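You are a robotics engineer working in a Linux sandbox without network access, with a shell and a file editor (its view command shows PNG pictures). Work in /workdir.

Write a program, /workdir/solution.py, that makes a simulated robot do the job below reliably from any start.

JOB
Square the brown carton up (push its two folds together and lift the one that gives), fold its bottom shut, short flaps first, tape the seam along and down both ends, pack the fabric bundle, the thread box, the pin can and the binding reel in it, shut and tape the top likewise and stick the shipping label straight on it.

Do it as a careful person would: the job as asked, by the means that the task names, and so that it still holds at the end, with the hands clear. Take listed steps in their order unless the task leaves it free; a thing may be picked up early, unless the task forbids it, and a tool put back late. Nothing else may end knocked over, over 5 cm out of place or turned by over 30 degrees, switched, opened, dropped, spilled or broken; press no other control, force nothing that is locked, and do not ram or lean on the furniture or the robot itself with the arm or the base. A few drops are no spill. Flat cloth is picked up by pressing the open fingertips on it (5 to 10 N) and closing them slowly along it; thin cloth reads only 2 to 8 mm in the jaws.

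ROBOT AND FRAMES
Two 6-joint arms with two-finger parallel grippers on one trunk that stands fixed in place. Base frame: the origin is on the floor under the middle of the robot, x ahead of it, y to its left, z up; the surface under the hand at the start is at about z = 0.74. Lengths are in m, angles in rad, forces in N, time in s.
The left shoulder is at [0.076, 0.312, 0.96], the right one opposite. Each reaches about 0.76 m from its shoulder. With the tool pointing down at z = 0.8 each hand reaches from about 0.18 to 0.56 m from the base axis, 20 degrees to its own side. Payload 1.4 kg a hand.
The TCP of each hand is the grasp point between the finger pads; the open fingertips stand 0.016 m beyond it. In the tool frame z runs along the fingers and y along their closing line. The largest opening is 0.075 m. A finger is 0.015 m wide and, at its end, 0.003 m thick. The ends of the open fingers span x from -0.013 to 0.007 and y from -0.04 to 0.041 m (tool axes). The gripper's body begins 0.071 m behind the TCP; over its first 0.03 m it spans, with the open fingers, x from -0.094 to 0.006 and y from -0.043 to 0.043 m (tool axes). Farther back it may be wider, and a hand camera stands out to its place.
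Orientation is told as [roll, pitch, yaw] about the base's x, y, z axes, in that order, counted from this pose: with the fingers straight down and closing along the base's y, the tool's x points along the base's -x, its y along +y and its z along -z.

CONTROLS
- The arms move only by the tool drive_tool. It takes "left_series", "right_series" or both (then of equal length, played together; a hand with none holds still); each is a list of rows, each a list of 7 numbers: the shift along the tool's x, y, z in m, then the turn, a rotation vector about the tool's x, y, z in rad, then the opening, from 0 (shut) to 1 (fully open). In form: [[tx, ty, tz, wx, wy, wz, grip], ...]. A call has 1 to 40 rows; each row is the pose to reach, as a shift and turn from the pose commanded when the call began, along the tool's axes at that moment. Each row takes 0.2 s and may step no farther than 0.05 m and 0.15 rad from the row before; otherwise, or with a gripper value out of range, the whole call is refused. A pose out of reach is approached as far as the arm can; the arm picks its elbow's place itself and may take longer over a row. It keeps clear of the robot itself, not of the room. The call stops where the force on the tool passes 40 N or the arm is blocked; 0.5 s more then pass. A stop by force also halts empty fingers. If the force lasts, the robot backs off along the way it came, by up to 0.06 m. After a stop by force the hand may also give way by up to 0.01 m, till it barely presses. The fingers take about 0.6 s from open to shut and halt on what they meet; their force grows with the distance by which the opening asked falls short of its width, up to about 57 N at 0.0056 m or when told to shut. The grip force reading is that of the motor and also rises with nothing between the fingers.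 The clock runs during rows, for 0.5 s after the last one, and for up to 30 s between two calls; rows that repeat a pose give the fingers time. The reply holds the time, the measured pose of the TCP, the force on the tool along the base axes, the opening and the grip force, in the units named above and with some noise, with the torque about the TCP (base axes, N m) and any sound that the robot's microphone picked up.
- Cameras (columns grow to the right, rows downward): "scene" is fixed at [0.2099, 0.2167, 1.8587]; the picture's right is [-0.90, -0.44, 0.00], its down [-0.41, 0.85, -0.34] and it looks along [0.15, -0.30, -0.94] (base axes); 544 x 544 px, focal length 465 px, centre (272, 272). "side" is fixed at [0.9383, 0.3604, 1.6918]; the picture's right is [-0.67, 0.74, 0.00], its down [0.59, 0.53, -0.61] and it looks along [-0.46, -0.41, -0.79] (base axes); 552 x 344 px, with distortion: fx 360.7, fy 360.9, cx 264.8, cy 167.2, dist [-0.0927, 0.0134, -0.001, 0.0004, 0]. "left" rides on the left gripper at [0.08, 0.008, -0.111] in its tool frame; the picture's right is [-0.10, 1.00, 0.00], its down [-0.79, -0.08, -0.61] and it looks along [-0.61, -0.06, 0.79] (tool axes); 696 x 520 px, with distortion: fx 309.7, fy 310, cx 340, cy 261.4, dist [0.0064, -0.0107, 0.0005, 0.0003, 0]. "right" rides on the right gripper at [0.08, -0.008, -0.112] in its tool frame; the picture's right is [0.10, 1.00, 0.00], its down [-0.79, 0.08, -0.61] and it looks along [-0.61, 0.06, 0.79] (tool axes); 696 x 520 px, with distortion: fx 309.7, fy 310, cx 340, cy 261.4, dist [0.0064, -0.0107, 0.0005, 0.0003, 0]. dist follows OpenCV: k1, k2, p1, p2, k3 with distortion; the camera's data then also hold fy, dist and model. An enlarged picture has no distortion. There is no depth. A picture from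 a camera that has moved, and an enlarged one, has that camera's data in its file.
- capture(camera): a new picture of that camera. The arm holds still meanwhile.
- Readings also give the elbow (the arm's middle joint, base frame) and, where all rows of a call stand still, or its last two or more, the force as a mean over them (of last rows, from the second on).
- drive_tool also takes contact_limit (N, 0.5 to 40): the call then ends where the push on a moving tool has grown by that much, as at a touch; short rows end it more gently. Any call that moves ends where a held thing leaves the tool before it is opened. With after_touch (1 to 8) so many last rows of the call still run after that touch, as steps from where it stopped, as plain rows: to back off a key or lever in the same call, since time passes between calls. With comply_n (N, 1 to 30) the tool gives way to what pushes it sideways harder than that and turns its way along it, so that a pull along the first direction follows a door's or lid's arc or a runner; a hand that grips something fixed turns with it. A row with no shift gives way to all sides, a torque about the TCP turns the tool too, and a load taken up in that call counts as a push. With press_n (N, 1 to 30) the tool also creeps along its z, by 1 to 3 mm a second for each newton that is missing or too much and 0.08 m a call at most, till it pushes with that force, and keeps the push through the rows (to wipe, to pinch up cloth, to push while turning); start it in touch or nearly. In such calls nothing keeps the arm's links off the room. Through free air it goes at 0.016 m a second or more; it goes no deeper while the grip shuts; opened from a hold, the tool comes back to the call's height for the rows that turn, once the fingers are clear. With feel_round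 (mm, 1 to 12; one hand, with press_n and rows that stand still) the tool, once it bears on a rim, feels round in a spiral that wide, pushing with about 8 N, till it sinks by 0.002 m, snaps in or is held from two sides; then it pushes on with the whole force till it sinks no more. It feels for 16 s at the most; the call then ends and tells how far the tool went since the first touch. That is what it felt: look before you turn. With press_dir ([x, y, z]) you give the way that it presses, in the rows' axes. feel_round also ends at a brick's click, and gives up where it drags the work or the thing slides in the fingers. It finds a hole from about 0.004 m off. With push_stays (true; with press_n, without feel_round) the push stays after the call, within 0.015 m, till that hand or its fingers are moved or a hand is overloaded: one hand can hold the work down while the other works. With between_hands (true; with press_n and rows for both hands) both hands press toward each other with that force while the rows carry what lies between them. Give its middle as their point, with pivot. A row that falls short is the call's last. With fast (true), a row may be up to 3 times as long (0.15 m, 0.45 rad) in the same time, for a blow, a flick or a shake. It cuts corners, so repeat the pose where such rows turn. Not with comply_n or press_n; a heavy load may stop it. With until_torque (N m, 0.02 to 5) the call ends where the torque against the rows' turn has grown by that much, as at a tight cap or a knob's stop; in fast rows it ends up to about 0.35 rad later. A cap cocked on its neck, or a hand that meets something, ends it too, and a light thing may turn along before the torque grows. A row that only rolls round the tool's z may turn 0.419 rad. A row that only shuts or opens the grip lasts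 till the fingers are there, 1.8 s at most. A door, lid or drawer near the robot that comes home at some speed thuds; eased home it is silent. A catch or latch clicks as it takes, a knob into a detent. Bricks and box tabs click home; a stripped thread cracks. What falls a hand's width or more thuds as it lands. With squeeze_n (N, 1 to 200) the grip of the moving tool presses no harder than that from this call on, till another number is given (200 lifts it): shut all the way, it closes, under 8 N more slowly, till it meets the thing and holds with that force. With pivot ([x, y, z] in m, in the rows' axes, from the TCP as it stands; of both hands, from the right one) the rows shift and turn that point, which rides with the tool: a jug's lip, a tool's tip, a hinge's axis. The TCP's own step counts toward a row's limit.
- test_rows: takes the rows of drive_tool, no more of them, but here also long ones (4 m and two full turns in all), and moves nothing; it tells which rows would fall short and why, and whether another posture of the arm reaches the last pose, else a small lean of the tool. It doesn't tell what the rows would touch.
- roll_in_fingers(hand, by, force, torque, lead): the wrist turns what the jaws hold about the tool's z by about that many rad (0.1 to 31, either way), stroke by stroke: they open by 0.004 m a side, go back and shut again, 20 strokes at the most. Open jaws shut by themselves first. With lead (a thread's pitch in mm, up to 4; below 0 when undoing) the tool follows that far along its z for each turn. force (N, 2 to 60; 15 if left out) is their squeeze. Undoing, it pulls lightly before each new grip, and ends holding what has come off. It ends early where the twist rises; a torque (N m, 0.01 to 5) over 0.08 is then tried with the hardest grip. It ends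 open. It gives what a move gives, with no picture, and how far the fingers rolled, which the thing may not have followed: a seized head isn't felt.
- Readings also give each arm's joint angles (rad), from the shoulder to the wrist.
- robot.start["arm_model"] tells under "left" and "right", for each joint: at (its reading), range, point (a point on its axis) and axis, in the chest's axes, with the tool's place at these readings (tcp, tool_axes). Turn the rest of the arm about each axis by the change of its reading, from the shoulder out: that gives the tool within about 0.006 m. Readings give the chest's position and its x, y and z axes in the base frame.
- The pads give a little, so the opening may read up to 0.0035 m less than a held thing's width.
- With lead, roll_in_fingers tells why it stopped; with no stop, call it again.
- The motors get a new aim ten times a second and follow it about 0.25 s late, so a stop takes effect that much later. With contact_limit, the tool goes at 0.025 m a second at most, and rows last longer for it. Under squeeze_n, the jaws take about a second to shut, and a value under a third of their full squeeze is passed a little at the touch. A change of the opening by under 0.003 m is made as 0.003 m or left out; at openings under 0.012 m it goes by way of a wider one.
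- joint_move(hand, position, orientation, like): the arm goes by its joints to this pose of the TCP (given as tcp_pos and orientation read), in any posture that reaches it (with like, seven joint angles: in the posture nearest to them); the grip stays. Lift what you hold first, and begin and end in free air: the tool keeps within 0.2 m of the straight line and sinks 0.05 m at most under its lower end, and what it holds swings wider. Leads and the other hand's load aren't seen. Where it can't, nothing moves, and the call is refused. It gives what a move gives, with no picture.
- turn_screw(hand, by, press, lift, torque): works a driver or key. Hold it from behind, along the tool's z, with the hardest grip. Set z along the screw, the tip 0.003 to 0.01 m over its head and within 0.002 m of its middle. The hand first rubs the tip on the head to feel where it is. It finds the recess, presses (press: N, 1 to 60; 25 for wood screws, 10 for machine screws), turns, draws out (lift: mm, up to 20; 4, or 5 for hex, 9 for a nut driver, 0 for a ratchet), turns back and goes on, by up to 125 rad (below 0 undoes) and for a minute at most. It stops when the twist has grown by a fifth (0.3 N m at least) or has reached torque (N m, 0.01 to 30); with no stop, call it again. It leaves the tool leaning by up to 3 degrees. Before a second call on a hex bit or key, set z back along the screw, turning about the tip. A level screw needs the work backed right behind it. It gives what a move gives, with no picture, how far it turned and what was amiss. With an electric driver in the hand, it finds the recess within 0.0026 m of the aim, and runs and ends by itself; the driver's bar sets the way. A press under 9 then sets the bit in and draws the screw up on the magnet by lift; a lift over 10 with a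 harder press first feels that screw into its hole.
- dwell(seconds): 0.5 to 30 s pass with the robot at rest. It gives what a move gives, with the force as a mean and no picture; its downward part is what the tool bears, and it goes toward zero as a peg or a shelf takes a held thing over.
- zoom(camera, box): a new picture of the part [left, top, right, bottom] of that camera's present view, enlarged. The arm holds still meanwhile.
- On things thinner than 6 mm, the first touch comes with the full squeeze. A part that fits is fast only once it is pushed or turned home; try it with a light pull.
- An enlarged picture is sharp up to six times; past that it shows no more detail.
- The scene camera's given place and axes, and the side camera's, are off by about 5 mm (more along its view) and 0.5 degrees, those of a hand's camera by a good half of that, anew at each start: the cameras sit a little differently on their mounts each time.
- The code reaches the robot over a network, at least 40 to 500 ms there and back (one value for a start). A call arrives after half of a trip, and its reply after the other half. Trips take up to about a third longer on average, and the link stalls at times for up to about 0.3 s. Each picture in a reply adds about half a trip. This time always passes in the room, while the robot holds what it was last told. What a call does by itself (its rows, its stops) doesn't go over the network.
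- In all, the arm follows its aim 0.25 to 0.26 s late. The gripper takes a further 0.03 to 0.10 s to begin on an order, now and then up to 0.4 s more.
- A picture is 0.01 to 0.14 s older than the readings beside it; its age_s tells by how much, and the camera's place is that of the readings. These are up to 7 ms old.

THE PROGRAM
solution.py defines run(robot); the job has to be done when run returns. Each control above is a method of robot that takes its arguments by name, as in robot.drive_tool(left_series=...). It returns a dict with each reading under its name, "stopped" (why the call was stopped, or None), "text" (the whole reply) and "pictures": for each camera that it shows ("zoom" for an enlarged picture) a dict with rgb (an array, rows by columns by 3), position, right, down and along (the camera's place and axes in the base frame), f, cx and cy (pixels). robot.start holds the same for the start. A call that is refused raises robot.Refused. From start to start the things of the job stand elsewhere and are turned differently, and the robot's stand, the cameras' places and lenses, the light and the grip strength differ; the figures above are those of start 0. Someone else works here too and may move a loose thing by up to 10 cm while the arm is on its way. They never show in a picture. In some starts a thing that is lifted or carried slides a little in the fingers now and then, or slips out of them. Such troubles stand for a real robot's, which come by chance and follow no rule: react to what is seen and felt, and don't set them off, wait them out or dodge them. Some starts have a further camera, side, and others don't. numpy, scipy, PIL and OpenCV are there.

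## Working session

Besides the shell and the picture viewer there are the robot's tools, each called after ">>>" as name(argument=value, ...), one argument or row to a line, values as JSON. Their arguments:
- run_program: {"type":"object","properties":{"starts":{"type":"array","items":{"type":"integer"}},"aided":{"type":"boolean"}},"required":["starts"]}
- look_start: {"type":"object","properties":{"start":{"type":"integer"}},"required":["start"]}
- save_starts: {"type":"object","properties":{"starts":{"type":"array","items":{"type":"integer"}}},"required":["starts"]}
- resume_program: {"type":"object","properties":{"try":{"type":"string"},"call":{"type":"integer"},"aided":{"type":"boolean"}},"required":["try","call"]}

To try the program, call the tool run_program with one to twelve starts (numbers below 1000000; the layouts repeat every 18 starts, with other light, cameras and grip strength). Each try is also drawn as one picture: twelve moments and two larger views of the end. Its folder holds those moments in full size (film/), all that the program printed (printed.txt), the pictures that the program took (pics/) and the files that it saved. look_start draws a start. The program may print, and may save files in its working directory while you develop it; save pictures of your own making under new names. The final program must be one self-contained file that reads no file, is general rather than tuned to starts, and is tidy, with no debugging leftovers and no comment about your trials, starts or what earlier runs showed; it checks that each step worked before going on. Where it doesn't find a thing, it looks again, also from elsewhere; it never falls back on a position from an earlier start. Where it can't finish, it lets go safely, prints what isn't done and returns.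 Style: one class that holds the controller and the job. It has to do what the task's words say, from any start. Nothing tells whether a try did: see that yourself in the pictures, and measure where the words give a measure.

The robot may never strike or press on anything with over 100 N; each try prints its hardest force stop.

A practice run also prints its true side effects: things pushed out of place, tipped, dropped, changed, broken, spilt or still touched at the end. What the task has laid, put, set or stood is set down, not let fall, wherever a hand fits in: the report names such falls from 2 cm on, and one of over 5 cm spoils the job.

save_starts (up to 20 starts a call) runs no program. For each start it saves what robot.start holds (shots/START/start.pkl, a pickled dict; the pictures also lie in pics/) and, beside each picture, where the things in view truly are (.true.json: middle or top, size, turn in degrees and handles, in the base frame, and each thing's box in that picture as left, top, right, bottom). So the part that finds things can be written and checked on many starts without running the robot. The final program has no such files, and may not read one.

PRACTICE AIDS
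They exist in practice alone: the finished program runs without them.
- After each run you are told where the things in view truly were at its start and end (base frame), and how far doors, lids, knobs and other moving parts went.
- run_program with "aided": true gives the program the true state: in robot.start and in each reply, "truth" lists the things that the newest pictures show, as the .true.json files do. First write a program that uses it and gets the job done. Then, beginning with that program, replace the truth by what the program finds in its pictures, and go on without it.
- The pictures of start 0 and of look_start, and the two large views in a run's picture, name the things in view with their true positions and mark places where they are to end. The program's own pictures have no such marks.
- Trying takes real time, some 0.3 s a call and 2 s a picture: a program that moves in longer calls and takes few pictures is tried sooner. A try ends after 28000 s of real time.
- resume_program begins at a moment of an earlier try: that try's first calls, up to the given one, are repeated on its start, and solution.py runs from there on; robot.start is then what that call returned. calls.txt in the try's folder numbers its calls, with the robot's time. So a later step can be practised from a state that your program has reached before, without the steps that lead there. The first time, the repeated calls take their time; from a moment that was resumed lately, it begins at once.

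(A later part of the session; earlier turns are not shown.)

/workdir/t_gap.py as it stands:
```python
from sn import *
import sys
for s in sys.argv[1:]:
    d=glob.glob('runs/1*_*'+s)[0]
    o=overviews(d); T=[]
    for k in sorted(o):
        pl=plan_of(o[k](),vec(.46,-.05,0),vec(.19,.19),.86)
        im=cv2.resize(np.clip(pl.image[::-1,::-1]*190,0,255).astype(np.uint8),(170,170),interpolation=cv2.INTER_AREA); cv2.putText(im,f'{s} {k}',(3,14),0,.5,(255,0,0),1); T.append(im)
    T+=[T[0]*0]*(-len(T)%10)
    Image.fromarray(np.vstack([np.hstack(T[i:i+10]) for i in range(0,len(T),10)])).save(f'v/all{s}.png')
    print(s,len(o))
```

>>> run_program(
  starts=[313,324,325,326,327,328,329,330,331,332,333,334],
  aided=false,
)

```text
start 313: the program ran to its end; ended at 1367 s after 556 calls; force stops 0; side effects: none; picture: runs/115_start313/film.png
truly, at the start (base frame, m): brown carton middle [0.461, 0.269, 0.742], turned -78.0 degrees; fabric bundle middle [0.33, 0.447, 0.756], turned -74.0 degrees; brown carton inside top [0.425, 0.262, 0.821], turned -78.0 degrees; thread box middle [0.419, 0.462, 0.755], turned -84.0 degrees; pin can middle [0.412, -0.06, 0.753], turned 99.0 degrees; binding reel middle [0.416, -0.18, 0.757], turned -67.0 degrees; shipping label middle [0.507, 0.485, 0.815], turned -78.0 degrees; brown carton back bottom flap middle [0.411, 0.1, 0.751], turned to 0.0 degrees (shut 90.0, open 0.0); brown carton right bottom flap middle [0.419, 0.077, 0.744], turned to -0.0 degrees (shut 90.0, open 0.0); brown carton back wall middle [0.493, 0.116, 0.751], turned to 178.0 degrees (shut 90.0, open 0.0); brown carton front bottom flap middle [0.38, 0.253, 0.742], turned to 0.0 degrees (shut 90.0, open 0.0); brown carton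 left bottom flap middle [0.379, 0.276, 0.748], turned to 0.0 degrees (shut 90.0, open 0.0); brown carton back top flap middle [0.574, 0.133, 0.751], turned to 0.0 degrees (shut 90.0, open 0.0); brown carton left wall middle [0.457, 0.292, 0.748], turned to 2.0 degrees (shut 90.0, open 0.0); label feeder middle [0.533, 0.49, 0.777], turned -78.0 degrees
truly, at the end (base frame, m): brown carton middle [0.538, 0.076, 0.785], turned -68.0 degrees; fabric bundle middle [0.484, 0.094, 0.763], turned 109.0 degrees; brown carton inside top [0.464, 0.046, 0.748], turned -68.0 degrees; thread box middle [0.422, 0.079, 0.762], turned 111.0 degrees; pin can middle [0.527, 0.003, 0.76], turned 27.0 degrees; binding reel middle [0.463, -0.003, 0.764], turned -19.0 degrees; shipping label middle [0.429, 0.035, 0.831], turned -158.0 degrees; label feeder middle [0.533, 0.49, 0.777], turned -78.0 degrees
truly, parts that move: brown carton back bottom flap turns from 90 (shut) to 0 (open) degrees: 0 at the start, -7.7 to 90.3 on the way, 90 at the end; brown carton right bottom flap turns from 90 (shut) to 0 (open) degrees: -0 at the start, -0.5 to 142.1 on the way, 89.7 at the end; brown carton back wall turns from 90 (shut) to 0 (open) degrees: 178 at the start, 45 to 178 on the way, 90.4 at the end; brown carton front bottom flap turns from 90 (shut) to 0 (open) degrees: 0 at the start, -4 to 90.3 on the way, 90 at the end; brown carton left bottom flap turns from 90 (shut) to 0 (open) degrees: 0 at the start, 0 to 146.1 on the way, 89.7 at the end; brown carton back top flap turns from 90 (shut) to 0 (open) degrees: 0 at the start, -4.9 to 90.3 on the way, 90.2 at the end; brown carton left wall turns from 90 (shut) to 0 (open) degrees: 2 at the start, 2 to 135 on the way, 89.6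 at the end; brown carton left top flap turns from 90 (shut) to 0 (open) degrees: 0 at the start, -1.1 to 123.6 on the way, 89.9 at the end

start 324: the program ran to its end; ended at 1006 s after 499 calls; force stops 0; side effects: none; picture: runs/115_start324/film.png
truly, at the start (base frame, m): brown carton middle [0.461, 0.054, 0.742], turned -98.0 degrees; fabric bundle middle [0.379, 0.241, 0.756], turned -48.0 degrees; brown carton inside top [0.424, 0.059, 0.821], turned -98.0 degrees; thread box middle [0.493, 0.341, 0.755], turned -98.0 degrees; pin can middle [0.317, -0.277, 0.753], turned -61.0 degrees; binding reel middle [0.306, -0.437, 0.757], turned 66.0 degrees; shipping label middle [0.575, 0.243, 0.815], turned -98.0 degrees; brown carton back bottom flap middle [0.358, -0.09, 0.751], turned to 0.0 degrees (shut 90.0, open 0.0); brown carton front bottom flap middle [0.379, 0.065, 0.742], turned to 0.0 degrees (shut 90.0, open 0.0); brown carton back wall middle [0.441, -0.101, 0.751], turned to 178.0 degrees (shut 90.0, open 0.0); brown carton left bottom flap middle [0.385, 0.088, 0.748], turned to 0.0 degrees (shut 90.0, open 0.0); brown carton left wall middle [0.464, 0.077, 0.748], turned to 2.0 degrees (shut 90.0, open 0.0); brown carton back top flap middle [0.523, -0.111, 0.751], turned to 0.0 degrees (shut 90.0, open 0.0); brown carton front top flap middle [0.544, 0.043, 0.742], turned to 0.0 degrees (shut 90.0, open 0.0); brown carton left top flap middle [0.543, 0.067, 0.748], turned to 0.0 degrees (shut 90.0, open 0.0); red tape gun middle [0.54, -0.334, 0.769], turned 2.0 degrees
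truly, at the end (base frame, m): brown carton middle [0.533, -0.006, 0.785], turned -66.0 degrees; fabric bundle middle [0.479, 0.011, 0.763], turned -67.0 degrees; brown carton inside top [0.46, -0.038, 0.748], turned -66.0 degrees; thread box middle [0.42, -0.01, 0.762], turned 112.0 degrees; shipping label middle [0.424, -0.053, 0.831], turned -157.0 degrees
truly, parts that move: brown carton back bottom flap turns from 90 (shut) to 0 (open) degrees: 0 at the start, -7.2 to 90.3 on the way, 90 at the end; brown carton front bottom flap turns from 90 (shut) to 0 (open) degrees: 0 at the start, -4.1 to 90.3 on the way, 90 at the end; brown carton back wall turns from 90 (shut) to 0 (open) degrees: 178 at the start, 45 to 178 on the way, 90.2 at the end; brown carton left bottom flap turns from 90 (shut) to 0 (open) degrees: 0 at the start, -0.6 to 143.3 on the way, 89.7 at the end; brown carton left wall turns from 90 (shut) to 0 (open) degrees: 2 at the start, 2 to 135 on the way, 89.8 at the end; brown carton back top flap turns from 90 (shut) to 0 (open) degrees: 0 at the start, -5.5 to 90.3 on the way, 90.2 at the end; brown carton front top flap turns from 90 (shut) to 0 (open) degrees: 0 at the start, -15.1 to 90.3 on the way, 90.2 at the end; brown carton left top flap turns from 90 (shut) to 0 (open) degrees: 0 at the start, -1.2 to 123.6 on the way, 89.9 at the end

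start 325: the program ran to its end; ended at 1077 s after 507 calls; force stops 0; side effects: none; picture: runs/115_start325/film.png
truly, at the start (base frame, m): brown carton middle [0.429, 0.179, 0.742], turned -57.0 degrees; fabric bundle middle [0.265, 0.421, 0.756], turned -73.0 degrees; brown carton inside top [0.397, 0.158, 0.821], turned -57.0 degrees; thread box middle [0.398, 0.448, 0.755], turned -110.0 degrees; pin can middle [0.427, -0.296, 0.753], turned -135.0 degrees; binding reel middle [0.397, -0.185, 0.757], turned 115.0 degrees; shipping label middle [0.538, 0.452, 0.815], turned -113.0 degrees; brown carton back bottom flap middle [0.443, 0.003, 0.751], turned to 0.0 degrees (shut 90.0, open 0.0); brown carton left wall middle [0.416, 0.199, 0.748], turned to 2.0 degrees (shut 90.0, open 0.0); brown carton front bottom flap middle [0.359, 0.134, 0.742], turned to 0.0 degrees (shut 90.0, open 0.0); brown carton left bottom flap middle [0.349, 0.156, 0.748], turned to 0.0 degrees (shut 90.0, open 0.0); brown carton right bottom flap middle [0.459, -0.015, 0.744], turned to -0.0 degrees (shut 90.0, open 0.0); brown carton left top flap middle [0.483, 0.242, 0.748], turned to 0.0 degrees (shut 90.0, open 0.0); brown carton front top flap middle [0.499, 0.224, 0.742], turned to 0.0 degrees (shut 90.0, open 0.0); brown carton back wall middle [0.513, 0.048, 0.751], turned to 178.0 degrees (shut 90.0, open 0.0); label feeder middle [0.561, 0.441, 0.777], turned -113.0 degrees
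truly, at the end (base frame, m): brown carton middle [0.533, 0.065, 0.785], turned -67.0 degrees; fabric bundle middle [0.476, 0.082, 0.763], turned 112.0 degrees; brown carton inside top [0.46, 0.034, 0.748], turned -67.0 degrees; thread box middle [0.415, 0.063, 0.762], turned 112.0 degrees; pin can middle [0.524, -0.008, 0.76], turned -112.0 degrees; binding reel middle [0.463, -0.015, 0.764], turned -131.0 degrees; shipping label middle [0.429, 0.015, 0.831], turned -157.0 degrees
truly, parts that move: brown carton back bottom flap turns from 90 (shut) to 0 (open) degrees: 0 at the start, -7.6 to 90.3 on the way, 90 at the end; brown carton left wall turns from 90 (shut) to 0 (open) degrees: 2 at the start, 2 to 135 on the way, 89.8 at the end; brown carton front bottom flap turns from 90 (shut) to 0 (open) degrees: 0 at the start, -3.7 to 90.3 on the way, 90 at the end; brown carton left bottom flap turns from 90 (shut) to 0 (open) degrees: 0 at the start, 0 to 146.3 on the way, 89.7 at the end; brown carton right bottom flap turns from 90 (shut) to 0 (open) degrees: -0 at the start, -0.8 to 143.4 on the way, 89.8 at the end; brown carton left top flap turns from 90 (shut) to 0 (open) degrees: 0 at the start, -1.1 to 123.6 on the way, 89.9 at the end; brown carton front top flap turns from 90 (shut) to 0 (open) degrees: 0 at the start, -13.8 to 90.3 on the way, 90.2 at the end; brown carton back wall turns from 90 (shut) to 0 (open) degrees: 178 at the start, 45 to 178 on the way, 90.2 at the end
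Trying again, as the fabric bundle is not seen where it was.

start 326: the program ran to its end; ended at 1133 s after 521 calls; force stops 0; side effects: none; picture: runs/115_start326/film.png
truly, at the start (base frame, m): brown carton middle [0.49, 0.083, 0.742], turned -75.0 degrees; fabric bundle middle [0.476, 0.303, 0.756], turned 105.0 degrees; brown carton inside top [0.454, 0.073, 0.821], turned -75.0 degrees; thread box middle [0.567, 0.275, 0.755], turned -106.0 degrees; pin can middle [0.44, -0.234, 0.753], turned -104.0 degrees; binding reel middle [0.41, -0.359, 0.757], turned -60.0 degrees; shipping label middle [0.651, 0.254, 0.815], turned -96.0 degrees; brown carton back bottom flap middle [0.451, -0.09, 0.751], turned to 0.0 degrees (shut 90.0, open 0.0); brown carton front bottom flap middle [0.41, 0.061, 0.742], turned to 0.0 degrees (shut 90.0, open 0.0); brown carton left bottom flap middle [0.408, 0.084, 0.748], turned to 0.0 degrees (shut 90.0, open 0.0); brown carton right bottom flap middle [0.461, -0.112, 0.744], turned to -0.0 degrees (shut 90.0, open 0.0); brown carton back wall middle [0.532, -0.068, 0.751], turned to 178.0 degrees (shut 90.0, open 0.0); brown carton left wall middle [0.484, 0.105, 0.748], turned to 2.0 degrees (shut 90.0, open 0.0); brown carton back top flap middle [0.612, -0.046, 0.751], turned to 0.0 degrees (shut 90.0, open 0.0); brown carton left top flap middle [0.561, 0.126, 0.748], turned to 0.0 degrees (shut 90.0, open 0.0); brown carton front top flap middle [0.571, 0.105, 0.742], turned to 0.0 degrees (shut 90.0, open 0.0)
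truly, at the end (base frame, m): brown carton middle [0.526, 0.008, 0.785], turned -67.0 degrees; fabric bundle middle [0.472, 0.021, 0.763], turned -68.0 degrees; brown carton inside top [0.453, -0.023, 0.748], turned -67.0 degrees; thread box middle [0.414, 0.001, 0.762], turned 111.0 degrees; pin can middle [0.515, -0.063, 0.76], turned -36.0 degrees; binding reel middle [0.456, -0.076, 0.764], turned -7.0 degrees; shipping label middle [0.415, -0.033, 0.831], turned -158.0 degrees
truly, parts that move: brown carton back bottom flap turns from 90 (shut) to 0 (open) degrees: 0 at the start, -7.8 to 90.3 on the way, 90 at the end; brown carton front bottom flap turns from 90 (shut) to 0 (open) degrees: 0 at the start, -5.4 to 90.3 on the way, 90 at the end; brown carton left bottom flap turns from 90 (shut) to 0 (open) degrees: 0 at the start, 0 to 139.2 on the way, 89.7 at the end; brown carton right bottom flap turns from 90 (shut) to 0 (open) degrees: -0 at the start, -0.2 to 146.9 on the way, 89.7 at the end; brown carton back wall turns from 90 (shut) to 0 (open) degrees: 178 at the start, 45 to 178 on the way, 90.3 at the end; brown carton left wall turns from 90 (shut) to 0 (open) degrees: 2 at the start, 2 to 135 on the way, 89.7 at the end; brown carton back top flap turns from 90 (shut) to 0 (open) degrees: 0 at the start, -6.7 to 90.3 on the way, 90.2 at the end; brown carton left top flap turns from 90 (shut) to 0 (open) degrees: 0 at the start, -1.4 to 122.6 on the way, 89.9 at the end

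start 327: the program ran to its end; ended at 1211 s after 564 calls; force stops 0; side effects: none; picture: runs/115_start327/film.png
truly, at the start (base frame, m): brown carton middle [0.545, -0.106, 0.742], turned -126.0 degrees; fabric bundle middle [0.432, 0.191, 0.756], turned -159.0 degrees; brown carton inside top [0.514, -0.084, 0.821], turned -126.0 degrees; thread box middle [0.42, 0.054, 0.755], turned -120.0 degrees; pin can middle [0.344, -0.315, 0.753], turned -68.0 degrees; binding reel middle [0.292, -0.455, 0.757], turned 132.0 degrees; shipping label middle [0.659, 0.099, 0.815], turned -133.0 degrees; brown carton right bottom flap middle [0.375, -0.204, 0.744], turned to -0.0 degrees (shut 90.0, open 0.0); brown carton back bottom flap middle [0.386, -0.183, 0.751], turned to 0.0 degrees (shut 90.0, open 0.0); brown carton right wall middle [0.439, -0.251, 0.744], turned to 2.0 degrees (shut 90.0, open 0.0); brown carton back wall middle [0.453, -0.232, 0.751], turned to 178.0 degrees (shut 90.0, open 0.0); brown carton back top flap middle [0.52, -0.281, 0.751], turned to 0.0 degrees (shut 90.0, open 0.0); brown carton front bottom flap middle [0.477, -0.057, 0.742], turned to 0.0 degrees (shut 90.0, open 0.0); brown carton left bottom flap middle [0.494, -0.04, 0.748], turned to 0.0 degrees (shut 90.0, open 0.0); brown carton left wall middle [0.558, -0.087, 0.748], turned to 2.0 degrees (shut 90.0, open 0.0); brown carton front top flap middle [0.612, -0.155, 0.742], turned to 0.0 degrees (shut 90.0, open 0.0)
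truly, at the end (base frame, m): brown carton middle [0.529, -0.036, 0.785], turned -66.0 degrees; fabric bundle middle [0.473, -0.025, 0.763], turned 113.0 degrees; brown carton inside top [0.457, -0.069, 0.748], turned -66.0 degrees; thread box middle [0.405, -0.051, 0.762], turned 115.0 degrees; pin can middle [0.509, -0.12, 0.76], turned 136.0 degrees; binding reel middle [0.447, -0.133, 0.764], turned -113.0 degrees; shipping label middle [0.423, -0.079, 0.831], turned -155.0 degrees; red tape gun middle [0.502, -0.517, 0.769], turned 2.0 degrees
truly, parts that move: brown carton right bottom flap turns from 90 (shut) to 0 (open) degrees: -0 at the start, -0.4 to 146.5 on the way, 89.9 at the end; brown carton back bottom flap turns from 90 (shut) to 0 (open) degrees: 0 at the start, -8.4 to 90.3 on the way, 90 at the end; brown carton right wall turns from 90 (shut) to 0 (open) degrees: 2 at the start, 2 to 135 on the way, 89.5 at the end; brown carton back wall turns from 90 (shut) to 0 (open) degrees: 178 at the start, 45 to 178 on the way, 90.5 at the end; brown carton back top flap turns from 90 (shut) to 0 (open) degrees: 0 at the start, -4.6 to 90.3 on the way, 90.2 at the end; brown carton front bottom flap turns from 90 (shut) to 0 (open) degrees: 0 at the start, -3.6 to 90.3 on the way, 90 at the end; brown carton left bottom flap turns from 90 (shut) to 0 (open) degrees: 0 at the start, 0 to 144 on the way, 89.7 at the end; brown carton left wall turns from 90 (shut) to 0 (open) degrees: 2 at the start, 2 to 135 on the way, 89.5 at the end
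Trying again, as a move was cut short.

start 328: the program ran to its end; ended at 964 s after 483 calls; force stops 0; side effects: none; picture: runs/115_start328/film.png
truly, at the start (base frame, m): brown carton middle [0.449, 0.078, 0.742], turned -89.0 degrees; fabric bundle middle [0.431, 0.345, 0.756], turned -139.0 degrees; brown carton inside top [0.411, 0.078, 0.821], turned -89.0 degrees; thread box middle [0.568, 0.265, 0.755], turned -95.0 degrees; pin can middle [0.378, -0.235, 0.753], turned -85.0 degrees; binding reel middle [0.378, -0.338, 0.757], turned -12.0 degrees; shipping label middle [0.672, 0.247, 0.815], turned -115.0 degrees; brown carton back bottom flap middle [0.368, -0.079, 0.751], turned to 0.0 degrees (shut 90.0, open 0.0); brown carton back wall middle [0.451, -0.077, 0.751], turned to 178.0 degrees (shut 90.0, open 0.0); brown carton front bottom flap middle [0.366, 0.077, 0.742], turned to 0.0 degrees (shut 90.0, open 0.0); brown carton left bottom flap middle [0.369, 0.101, 0.748], turned to 0.0 degrees (shut 90.0, open 0.0); brown carton back top flap middle [0.534, -0.076, 0.751], turned to 0.0 degrees (shut 90.0, open 0.0); brown carton left wall middle [0.449, 0.102, 0.748], turned to 2.0 degrees (shut 90.0, open 0.0); brown carton front top flap middle [0.532, 0.08, 0.742], turned to 0.0 degrees (shut 90.0, open 0.0); brown carton left top flap middle [0.528, 0.103, 0.748], turned to 0.0 degrees (shut 90.0, open 0.0); red tape gun middle [0.599, -0.28, 0.769], turned 1.0 degrees
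truly, at the end (base frame, m): brown carton middle [0.535, 0.008, 0.785], turned -66.0 degrees; fabric bundle middle [0.481, 0.026, 0.763], turned 111.0 degrees; brown carton inside top [0.462, -0.024, 0.748], turned -66.0 degrees; thread box middle [0.422, 0.003, 0.762], turned 113.0 degrees; pin can middle [0.525, -0.059, 0.76], turned 120.0 degrees; binding reel middle [0.465, -0.073, 0.764], turned 99.0 degrees; shipping label middle [0.43, -0.041, 0.831], turned -155.0 degrees
truly, parts that move: brown carton back bottom flap turns from 90 (shut) to 0 (open) degrees: 0 at the start, -7.5 to 90.3 on the way, 90 at the end; brown carton back wall turns from 90 (shut) to 0 (open) degrees: 178 at the start, 45 to 178 on the way, 90.3 at the end; brown carton front bottom flap turns from 90 (shut) to 0 (open) degrees: 0 at the start, -5.2 to 90.3 on the way, 90 at the end; brown carton left bottom flap turns from 90 (shut) to 0 (open) degrees: 0 at the start, -0.4 to 141.3 on the way, 89.7 at the end; brown carton back top flap turns from 90 (shut) to 0 (open) degrees: 0 at the start, -5.9 to 90.3 on the way, 90.2 at the end; brown carton left wall turns from 90 (shut) to 0 (open) degrees: 2 at the start, 2 to 135 on the way, 89.7 at the end; brown carton front top flap turns from 90 (shut) to 0 (open) degrees: 0 at the start, -15.3 to 90.3 on the way, 90.2 at the end; brown carton left top flap turns from 90 (shut) to 0 (open) degrees: 0 at the start, -1.2 to 123 on the way, 89.9 at the end

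start 329: the program ran to its end; ended at 1226 s after 499 calls; force stops 0; side effects: none; picture: runs/115_start329/film.png
truly, at the start (base frame, m): brown carton middle [0.499, 0.164, 0.742], turned -90.0 degrees; fabric bundle middle [0.415, 0.359, 0.756], turned 75.0 degrees; brown carton inside top [0.462, 0.164, 0.821], turned -90.0 degrees; thread box middle [0.518, 0.42, 0.755], turned -93.0 degrees; pin can middle [0.438, -0.167, 0.753], turned -144.0 degrees; binding reel middle [0.44, -0.312, 0.757], turned 58.0 degrees; shipping label middle [0.635, 0.4, 0.815], turned -76.0 degrees
truly, at the end (base frame, m): brown carton middle [0.521, 0.006, 0.785], turned -69.0 degrees; fabric bundle middle [0.47, 0.026, 0.763], turned -69.0 degrees; brown carton inside top [0.447, -0.023, 0.748], turned -69.0 degrees; thread box middle [0.412, 0.005, 0.762], turned 112.0 degrees; pin can middle [0.507, -0.067, 0.76], turned 144.0 degrees; binding reel middle [0.443, -0.075, 0.764], turned 139.0 degrees; shipping label middle [0.411, -0.035, 0.831], turned -159.0 degrees
truly, parts that move: brown carton left bottom flap turns from 90 (shut) to 0 (open) degrees: 0 at the start, -1.2 to 148 on the way, 89.7 at the end; brown carton front bottom flap turns from 90 (shut) to 0 (open) degrees: 0 at the start, -2.3 to 90.3 on the way, 90 at the end; brown carton left wall turns from 90 (shut) to 0 (open) degrees: 2 at the start, 2 to 135 on the way, 89.4 at the end; brown carton left top flap turns from 90 (shut) to 0 (open) degrees: 0 at the start, -1.3 to 123.6 on the way, 89.9 at the end; brown carton front top flap turns from 90 (shut) to 0 (open) degrees: 0 at the start, -15 to 90.3 on the way, 90.2 at the end; brown carton back bottom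 flap turns from 90 (shut) to 0 (open) degrees: 0 at the start, -8.4 to 90.3 on the way, 90 at the end; brown carton back wall turns from 90 (shut) to 0 (open) degrees: 178 at the start, 45 to 178 on the way, 90.6 at the end; brown carton right bottom flap turns from 90 (shut) to 0 (open) degrees: -0 at the start, -0 to 147.9 on the way, 89.7 at the end

start 330: the program ran to its end; ended at 1316 s after 603 calls; force stops 0; side effects: none; picture: runs/115_start330/film.png
truly, at the start (base frame, m): brown carton middle [0.505, 0.148, 0.742], turned -85.0 degrees; fabric bundle middle [0.358, 0.318, 0.756], turned -87.0 degrees; brown carton inside top [0.467, 0.145, 0.821], turned -85.0 degrees; thread box middle [0.486, 0.345, 0.755], turned -91.0 degrees; pin can middle [0.461, -0.346, 0.753], turned -111.0 degrees; binding reel middle [0.399, -0.196, 0.757], turned -11.0 degrees; shipping label middle [0.576, 0.357, 0.815], turned -85.0 degrees; brown carton back bottom flap middle [0.434, -0.014, 0.751], turned to 0.0 degrees (shut 90.0, open 0.0); brown carton right bottom flap middle [0.44, -0.037, 0.744], turned to -0.0 degrees (shut 90.0, open 0.0); brown carton left bottom flap middle [0.423, 0.166, 0.748], turned to 0.0 degrees (shut 90.0, open 0.0); brown carton front bottom flap middle [0.421, 0.142, 0.742], turned to 0.0 degrees (shut 90.0, open 0.0); brown carton back wall middle [0.517, -0.007, 0.751], turned to 178.0 degrees (shut 90.0, open 0.0); brown carton right wall middle [0.519, -0.031, 0.744], turned to 2.0 degrees (shut 90.0, open 0.0); brown carton left wall middle [0.503, 0.172, 0.748], turned to 2.0 degrees (shut 90.0, open 0.0); brown carton right top flap middle [0.598, -0.024, 0.744], turned to -0.0 degrees (shut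 90.0, open 0.0); brown carton back top flap middle [0.6, 0.0, 0.751], turned to 0.0 degrees (shut 90.0, open 0.0)
truly, at the end (base frame, m): brown carton middle [0.529, 0.011, 0.785], turned -66.0 degrees; fabric bundle middle [0.479, 0.029, 0.763], turned 113.0 degrees; brown carton inside top [0.456, -0.021, 0.748], turned -66.0 degrees; thread box middle [0.417, 0.007, 0.762], turned 114.0 degrees; pin can middle [0.519, -0.058, 0.76], turned -90.0 degrees; binding reel middle [0.457, -0.071, 0.764], turned 12.0 degrees; shipping label middle [0.422, -0.034, 0.831], turned -156.0 degrees
truly, parts that move: brown carton back bottom flap turns from 90 (shut) to 0 (open) degrees: 0 at the start, -7.4 to 90.3 on the way, 90 at the end; brown carton right bottom flap turns from 90 (shut) to 0 (open) degrees: -0 at the start, -0 to 143 on the way, 89.7 at the end; brown carton left bottom flap turns from 90 (shut) to 0 (open) degrees: 0 at the start, -0.1 to 147.6 on the way, 89.7 at the end; brown carton front bottom flap turns from 90 (shut) to 0 (open) degrees: 0 at the start, -3.5 to 90.3 on the way, 90 at the end; brown carton back wall turns from 90 (shut) to 0 (open) degrees: 178 at the start, 45 to 178 on the way, 90.6 at the end; brown carton right wall turns from 90 (shut) to 0 (open) degrees: 2 at the start, 2 to 135 on the way, 89.4 at the end; brown carton left wall turns from 90 (shut) to 0 (open) degrees: 2 at the start, 2 to 135 on the way, 89.4 at the end; brown carton right top flap turns from 90 (shut) to 0 (open) degrees: -0 at the start, -0 to 122.6 on the way, 89.9 at the end
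Trying again, as the right hand is held up.
Trying again, as a thing has slipped out of the jaws.

start 331: the program ran to its end; ended at 1335 s after 562 calls; force stops 0; side effects: none; picture: runs/115_start331/film.png
truly, at the start (base frame, m): brown carton middle [0.461, 0.269, 0.742], turned -78.0 degrees; fabric bundle middle [0.33, 0.447, 0.756], turned -74.0 degrees; brown carton inside top [0.425, 0.262, 0.821], turned -78.0 degrees; thread box middle [0.419, 0.462, 0.755], turned -84.0 degrees; pin can middle [0.412, -0.06, 0.753], turned 99.0 degrees; binding reel middle [0.416, -0.18, 0.757], turned -67.0 degrees; shipping label middle [0.507, 0.485, 0.815], turned -78.0 degrees; brown carton back bottom flap middle [0.411, 0.1, 0.751], turned to 0.0 degrees (shut 90.0, open 0.0); brown carton right bottom flap middle [0.419, 0.077, 0.744], turned to -0.0 degrees (shut 90.0, open 0.0); brown carton left bottom flap middle [0.379, 0.276, 0.748], turned to 0.0 degrees (shut 90.0, open 0.0); brown carton front bottom flap middle [0.38, 0.253, 0.742], turned to 0.0 degrees (shut 90.0, open 0.0); brown carton back wall middle [0.493, 0.116, 0.751], turned to 178.0 degrees (shut 90.0, open 0.0); brown carton left wall middle [0.457, 0.292, 0.748], turned to 2.0 degrees (shut 90.0, open 0.0); brown carton left top flap middle [0.535, 0.308, 0.748], turned to 0.0 degrees (shut 90.0, open 0.0); label feeder middle [0.533, 0.49, 0.777], turned -78.0 degrees; brown carton front top flap middle [0.543, 0.286, 0.742], turned to 0.0 degrees (shut 90.0, open 0.0)
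truly, at the end (base frame, m): brown carton middle [0.535, 0.069, 0.785], turned -66.0 degrees; fabric bundle middle [0.479, 0.086, 0.763], turned 113.0 degrees; brown carton inside top [0.462, 0.036, 0.748], turned -66.0 degrees; thread box middle [0.421, 0.066, 0.762], turned 114.0 degrees; pin can middle [0.526, -0.002, 0.76], turned 32.0 degrees; binding reel middle [0.465, -0.012, 0.764], turned -13.0 degrees; shipping label middle [0.428, 0.025, 0.831], turned -157.0 degrees; label feeder middle [0.533, 0.49, 0.777], turned -79.0 degrees
truly, parts that move: brown carton back bottom flap turns from 90 (shut) to 0 (open) degrees: 0 at the start, -7.5 to 90.3 on the way, 90 at the end; brown carton right bottom flap turns from 90 (shut) to 0 (open) degrees: -0 at the start, -1 to 140 on the way, 89.7 at the end; brown carton left bottom flap turns from 90 (shut) to 0 (open) degrees: 0 at the start, 0 to 146.6 on the way, 89.7 at the end; brown carton front bottom flap turns from 90 (shut) to 0 (open) degrees: 0 at the start, -2.4 to 90.3 on the way, 90 at the end; brown carton back wall turns from 90 (shut) to 0 (open) degrees: 178 at the start, 45 to 178 on the way, 90.6 at the end; brown carton left wall turns from 90 (shut) to 0 (open) degrees: 2 at the start, 2 to 135 on the way, 89.4 at the end; brown carton left top flap turns from 90 (shut) to 0 (open) degrees: 0 at the start, -1.1 to 123.6 on the way, 89.9 at the end; brown carton front top flap turns from 90 (shut) to 0 (open) degrees: 0 at the start, -14.1 to 90.3 on the way, 90.2 at the end

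start 332: the program ran to its end; ended at 1092 s after 497 calls; force stops 0; side effects: none; picture: runs/115_start332/film.png
truly, at the start (base frame, m): brown carton middle [0.551, 0.139, 0.742], turned -111.0 degrees; fabric bundle middle [0.411, 0.406, 0.756], turned 69.0 degrees; brown carton inside top [0.516, 0.153, 0.821], turned -111.0 degrees; thread box middle [0.508, 0.41, 0.755], turned -86.0 degrees; pin can middle [0.408, -0.163, 0.753], turned 148.0 degrees; binding reel middle [0.403, -0.258, 0.757], turned -123.0 degrees; shipping label middle [0.597, 0.444, 0.815], turned -77.0 degrees; brown carton right bottom flap middle [0.412, 0.001, 0.744], turned to -0.0 degrees (shut 90.0, open 0.0); brown carton back bottom flap middle [0.417, 0.024, 0.751], turned to 0.0 degrees (shut 90.0, open 0.0); brown carton back wall middle [0.495, -0.006, 0.751], turned to 178.0 degrees (shut 90.0, open 0.0); brown carton front bottom flap middle [0.474, 0.17, 0.742], turned to 0.0 degrees (shut 90.0, open 0.0); brown carton back top flap middle [0.573, -0.036, 0.751], turned to 0.0 degrees (shut 90.0, open 0.0); brown carton left bottom flap middle [0.486, 0.19, 0.748], turned to 0.0 degrees (shut 90.0, open 0.0); brown carton left wall middle [0.56, 0.161, 0.748], turned to 2.0 degrees (shut 90.0, open 0.0); brown carton front top flap middle [0.629, 0.109, 0.742], turned to 0.0 degrees (shut 90.0, open 0.0); brown carton left top flap middle [0.634, 0.132, 0.748], turned to 0.0 degrees (shut 90.0, open 0.0)
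truly, at the end (base frame, m): brown carton middle [0.538, 0.011, 0.785], turned -65.0 degrees; fabric bundle middle [0.483, 0.029, 0.763], turned -67.0 degrees; brown carton inside top [0.466, -0.023, 0.748], turned -65.0 degrees; thread box middle [0.431, -0.001, 0.762], turned 113.0 degrees; pin can middle [0.529, -0.065, 0.76], turned 171.0 degrees; binding reel middle [0.467, -0.073, 0.764], turned -10.0 degrees; shipping label middle [0.427, -0.031, 0.831], turned -154.0 degrees
truly, parts that move: brown carton right bottom flap turns from 90 (shut) to 0 (open) degrees: -0 at the start, -0 to 90 on the way, 89.9 at the end; brown carton back bottom flap turns from 90 (shut) to 0 (open) degrees: 0 at the start, -7.6 to 90.3 on the way, 90 at the end; brown carton back wall turns from 90 (shut) to 0 (open) degrees: 178 at the start, 45 to 178 on the way, 90.3 at the end; brown carton front bottom flap turns from 90 (shut) to 0 (open) degrees: 0 at the start, -5.8 to 90.3 on the way, 90 at the end; brown carton back top flap turns from 90 (shut) to 0 (open) degrees: 0 at the start, -6.1 to 90.3 on the way, 90.2 at the end; brown carton left bottom flap turns from 90 (shut) to 0 (open) degrees: 0 at the start, 0 to 144.4 on the way, 89.7 at the end; brown carton left wall turns from 90 (shut) to 0 (open) degrees: 2 at the start, 2 to 135 on the way, 89.7 at the end; brown carton front top flap turns from 90 (shut) to 0 (open) degrees: 0 at the start, -12.9 to 90.3 on the way, 90.2 at the end

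start 333: the program ran to its end; ended at 1023 s after 509 calls; force stops 0; side effects: none; picture: runs/115_start333/film.png
truly, at the start (base frame, m): brown carton middle [0.456, 0.074, 0.742], turned -90.0 degrees; fabric bundle middle [0.356, 0.353, 0.756], turned -99.0 degrees; brown carton inside top [0.418, 0.074, 0.821], turned -90.0 degrees; thread box middle [0.44, 0.332, 0.755], turned 73.0 degrees; pin can middle [0.33, -0.262, 0.753], turned -1.0 degrees; binding reel middle [0.333, -0.344, 0.757], turned -143.0 degrees; shipping label middle [0.543, 0.277, 0.815], turned -90.0 degrees; brown carton back bottom flap middle [0.374, -0.082, 0.751], turned to 0.0 degrees (shut 90.0, open 0.0); brown carton front bottom flap middle [0.373, 0.074, 0.742], turned to 0.0 degrees (shut 90.0, open 0.0); brown carton left bottom flap middle [0.376, 0.097, 0.748], turned to 0.0 degrees (shut 90.0, open 0.0); brown carton back wall middle [0.457, -0.082, 0.751], turned to 178.0 degrees (shut 90.0, open 0.0); brown carton left wall middle [0.456, 0.098, 0.748], turned to 2.0 degrees (shut 90.0, open 0.0); brown carton back top flap middle [0.54, -0.081, 0.751], turned to 0.0 degrees (shut 90.0, open 0.0); brown carton front top flap middle [0.539, 0.075, 0.742], turned to 0.0 degrees (shut 90.0, open 0.0); brown carton left top flap middle [0.535, 0.098, 0.748], turned to 0.0 degrees (shut 90.0, open 0.0); label feeder middle [0.569, 0.277, 0.777], turned -90.0 degrees
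truly, at the end (base frame, m): brown carton middle [0.531, -0.024, 0.785], turned -66.0 degrees; brown carton inside top [0.458, -0.057, 0.748], turned -66.0 degrees; thread box middle [0.417, -0.028, 0.762], turned -68.0 degrees; pin can middle [0.518, -0.097, 0.76], turned -119.0 degrees; binding reel middle [0.456, -0.108, 0.764], turned -31.0 degrees; shipping label middle [0.423, -0.068, 0.831], turned -155.0 degrees
truly, parts that move: brown carton back bottom flap turns from 90 (shut) to 0 (open) degrees: 0 at the start, -7.6 to 90.3 on the way, 90 at the end; brown carton front bottom flap turns from 90 (shut) to 0 (open) degrees: 0 at the start, -3.4 to 90.3 on the way, 90 at the end; brown carton left bottom flap turns from 90 (shut) to 0 (open) degrees: 0 at the start, 0 to 146.2 on the way, 89.7 at the end; brown carton back wall turns from 90 (shut) to 0 (open) degrees: 178 at the start, 45 to 178 on the way, 90.2 at the end; brown carton left wall turns from 90 (shut) to 0 (open) degrees: 2 at the start, 2 to 135 on the way, 89.8 at the end; brown carton back top flap turns from 90 (shut) to 0 (open) degrees: 0 at the start, -6.8 to 90.3 on the way, 90.2 at the end; brown carton front top flap turns from 90 (shut) to 0 (open) degrees: 0 at the start, -13.8 to 90.3 on the way, 90.2 at the end; brown carton left top flap turns from 90 (shut) to 0 (open) degrees: 0 at the start, -1.1 to 123.6 on the way, 89.9 at the end

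start 334: the program ran to its end; ended at 1082 s after 532 calls; force stops 0; side effects: none; picture: runs/115_start334/film.png
truly, at the start (base frame, m): fabric bundle middle [0.41, 0.45, 0.756], turned -82.0 degrees; brown carton inside top [0.478, 0.254, 0.821], turned -86.0 degrees; thread box middle [0.5, 0.453, 0.755], turned -92.0 degrees; pin can middle [0.399, -0.073, 0.753], turned 116.0 degrees; binding reel middle [0.435, -0.223, 0.757], turned -34.0 degrees; shipping label middle [0.591, 0.464, 0.815], turned -86.0 degrees; brown carton left bottom flap middle [0.435, 0.275, 0.748], turned to 0.0 degrees (shut 90.0, open 0.0); brown carton front bottom flap middle [0.433, 0.251, 0.742], turned to 0.0 degrees (shut 90.0, open 0.0); brown carton left wall middle [0.514, 0.28, 0.748], turned to 2.0 degrees (shut 90.0, open 0.0); brown carton back bottom flap middle [0.443, 0.096, 0.751], turned to 0.0 degrees (shut 90.0, open 0.0); brown carton left top flap middle [0.594, 0.285, 0.748], turned to 0.0 degrees (shut 90.0, open 0.0); brown carton front top flap middle [0.599, 0.262, 0.742], turned to 0.0 degrees (shut 90.0, open 0.0); brown carton right bottom flap middle [0.448, 0.072, 0.744], turned to -0.0 degrees (shut 90.0, open 0.0); label feeder middle [0.616, 0.465, 0.777], turned -86.0 degrees; brown carton back wall middle [0.526, 0.101, 0.751], turned to 178.0 degrees (shut 90.0, open 0.0); brown carton right wall middle [0.528, 0.077, 0.744], turned to 2.0 degrees (shut 90.0, open 0.0)
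truly, at the end (base frame, m): brown carton middle [0.536, 0.039, 0.785], turned -66.0 degrees; fabric bundle middle [0.48, 0.059, 0.763], turned 114.0 degrees; brown carton inside top [0.463, 0.007, 0.748], turned -66.0 degrees; thread box middle [0.425, 0.038, 0.762], turned 114.0 degrees; pin can middle [0.53, -0.025, 0.76], turned -55.0 degrees; binding reel middle [0.474, -0.036, 0.764], turned 21.0 degrees; shipping label middle [0.428, -0.01, 0.831], turned -156.0 degrees
truly, parts that move: brown carton left bottom flap turns from 90 (shut) to 0 (open) degrees: 0 at the start, 0 to 146.3 on the way, 89.7 at the end; brown carton front bottom flap turns from 90 (shut) to 0 (open) degrees: 0 at the start, -3.8 to 90.3 on the way, 90 at the end; brown carton left wall turns from 90 (shut) to 0 (open) degrees: 2 at the start, 2 to 135 on the way, 89.7 at the end; brown carton back bottom flap turns from 90 (shut) to 0 (open) degrees: 0 at the start, -7.6 to 90.3 on the way, 90 at the end; brown carton left top flap turns from 90 (shut) to 0 (open) degrees: 0 at the start, -1.1 to 123.6 on the way, 89.9 at the end; brown carton front top flap turns from 90 (shut) to 0 (open) degrees: 0 at the start, -16.1 to 90.3 on the way, 90.2 at the end; brown carton right bottom flap turns from 90 (shut) to 0 (open) degrees: -0 at the start, -0.3 to 142 on the way, 89.7 at the end; brown carton back wall turns from 90 (shut) to 0 (open) degrees: 178 at the start, 45 to 178 on the way, 90.3 at the end
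```

```bash
cd /workdir && export OMP_NUM_THREADS=1 && python3 t_ver.py '115_*' 2>&1 | tail -8; python3 t_gap.py 332 330 327; cat runs/115_*/printed.txt
```

```text
313 gun off 8 mm 0 deg; 324 gun off 8 mm 5 deg; 325 gun off 9 mm 2 deg; 326 gun off 7 mm -1 deg; 327 gun off 6 mm 1 deg; 328 gun off 16 mm 2 deg; 329 gun off 7 mm 5 deg; 330 gun off 2 mm -1 deg; 331 gun off 8 mm -0 deg; 332 gun off 12 mm 4 deg; 333 gun off 7 mm 3 deg; 334 gun off 10 mm 1 deg; 332 27
330 35
327 32
Trying again, as the fabric bundle is not seen where it was.
Trying again, as a move was cut short.
Trying again, as the right hand is held up.
Trying again, as a thing has slipped out of the jaws.
```

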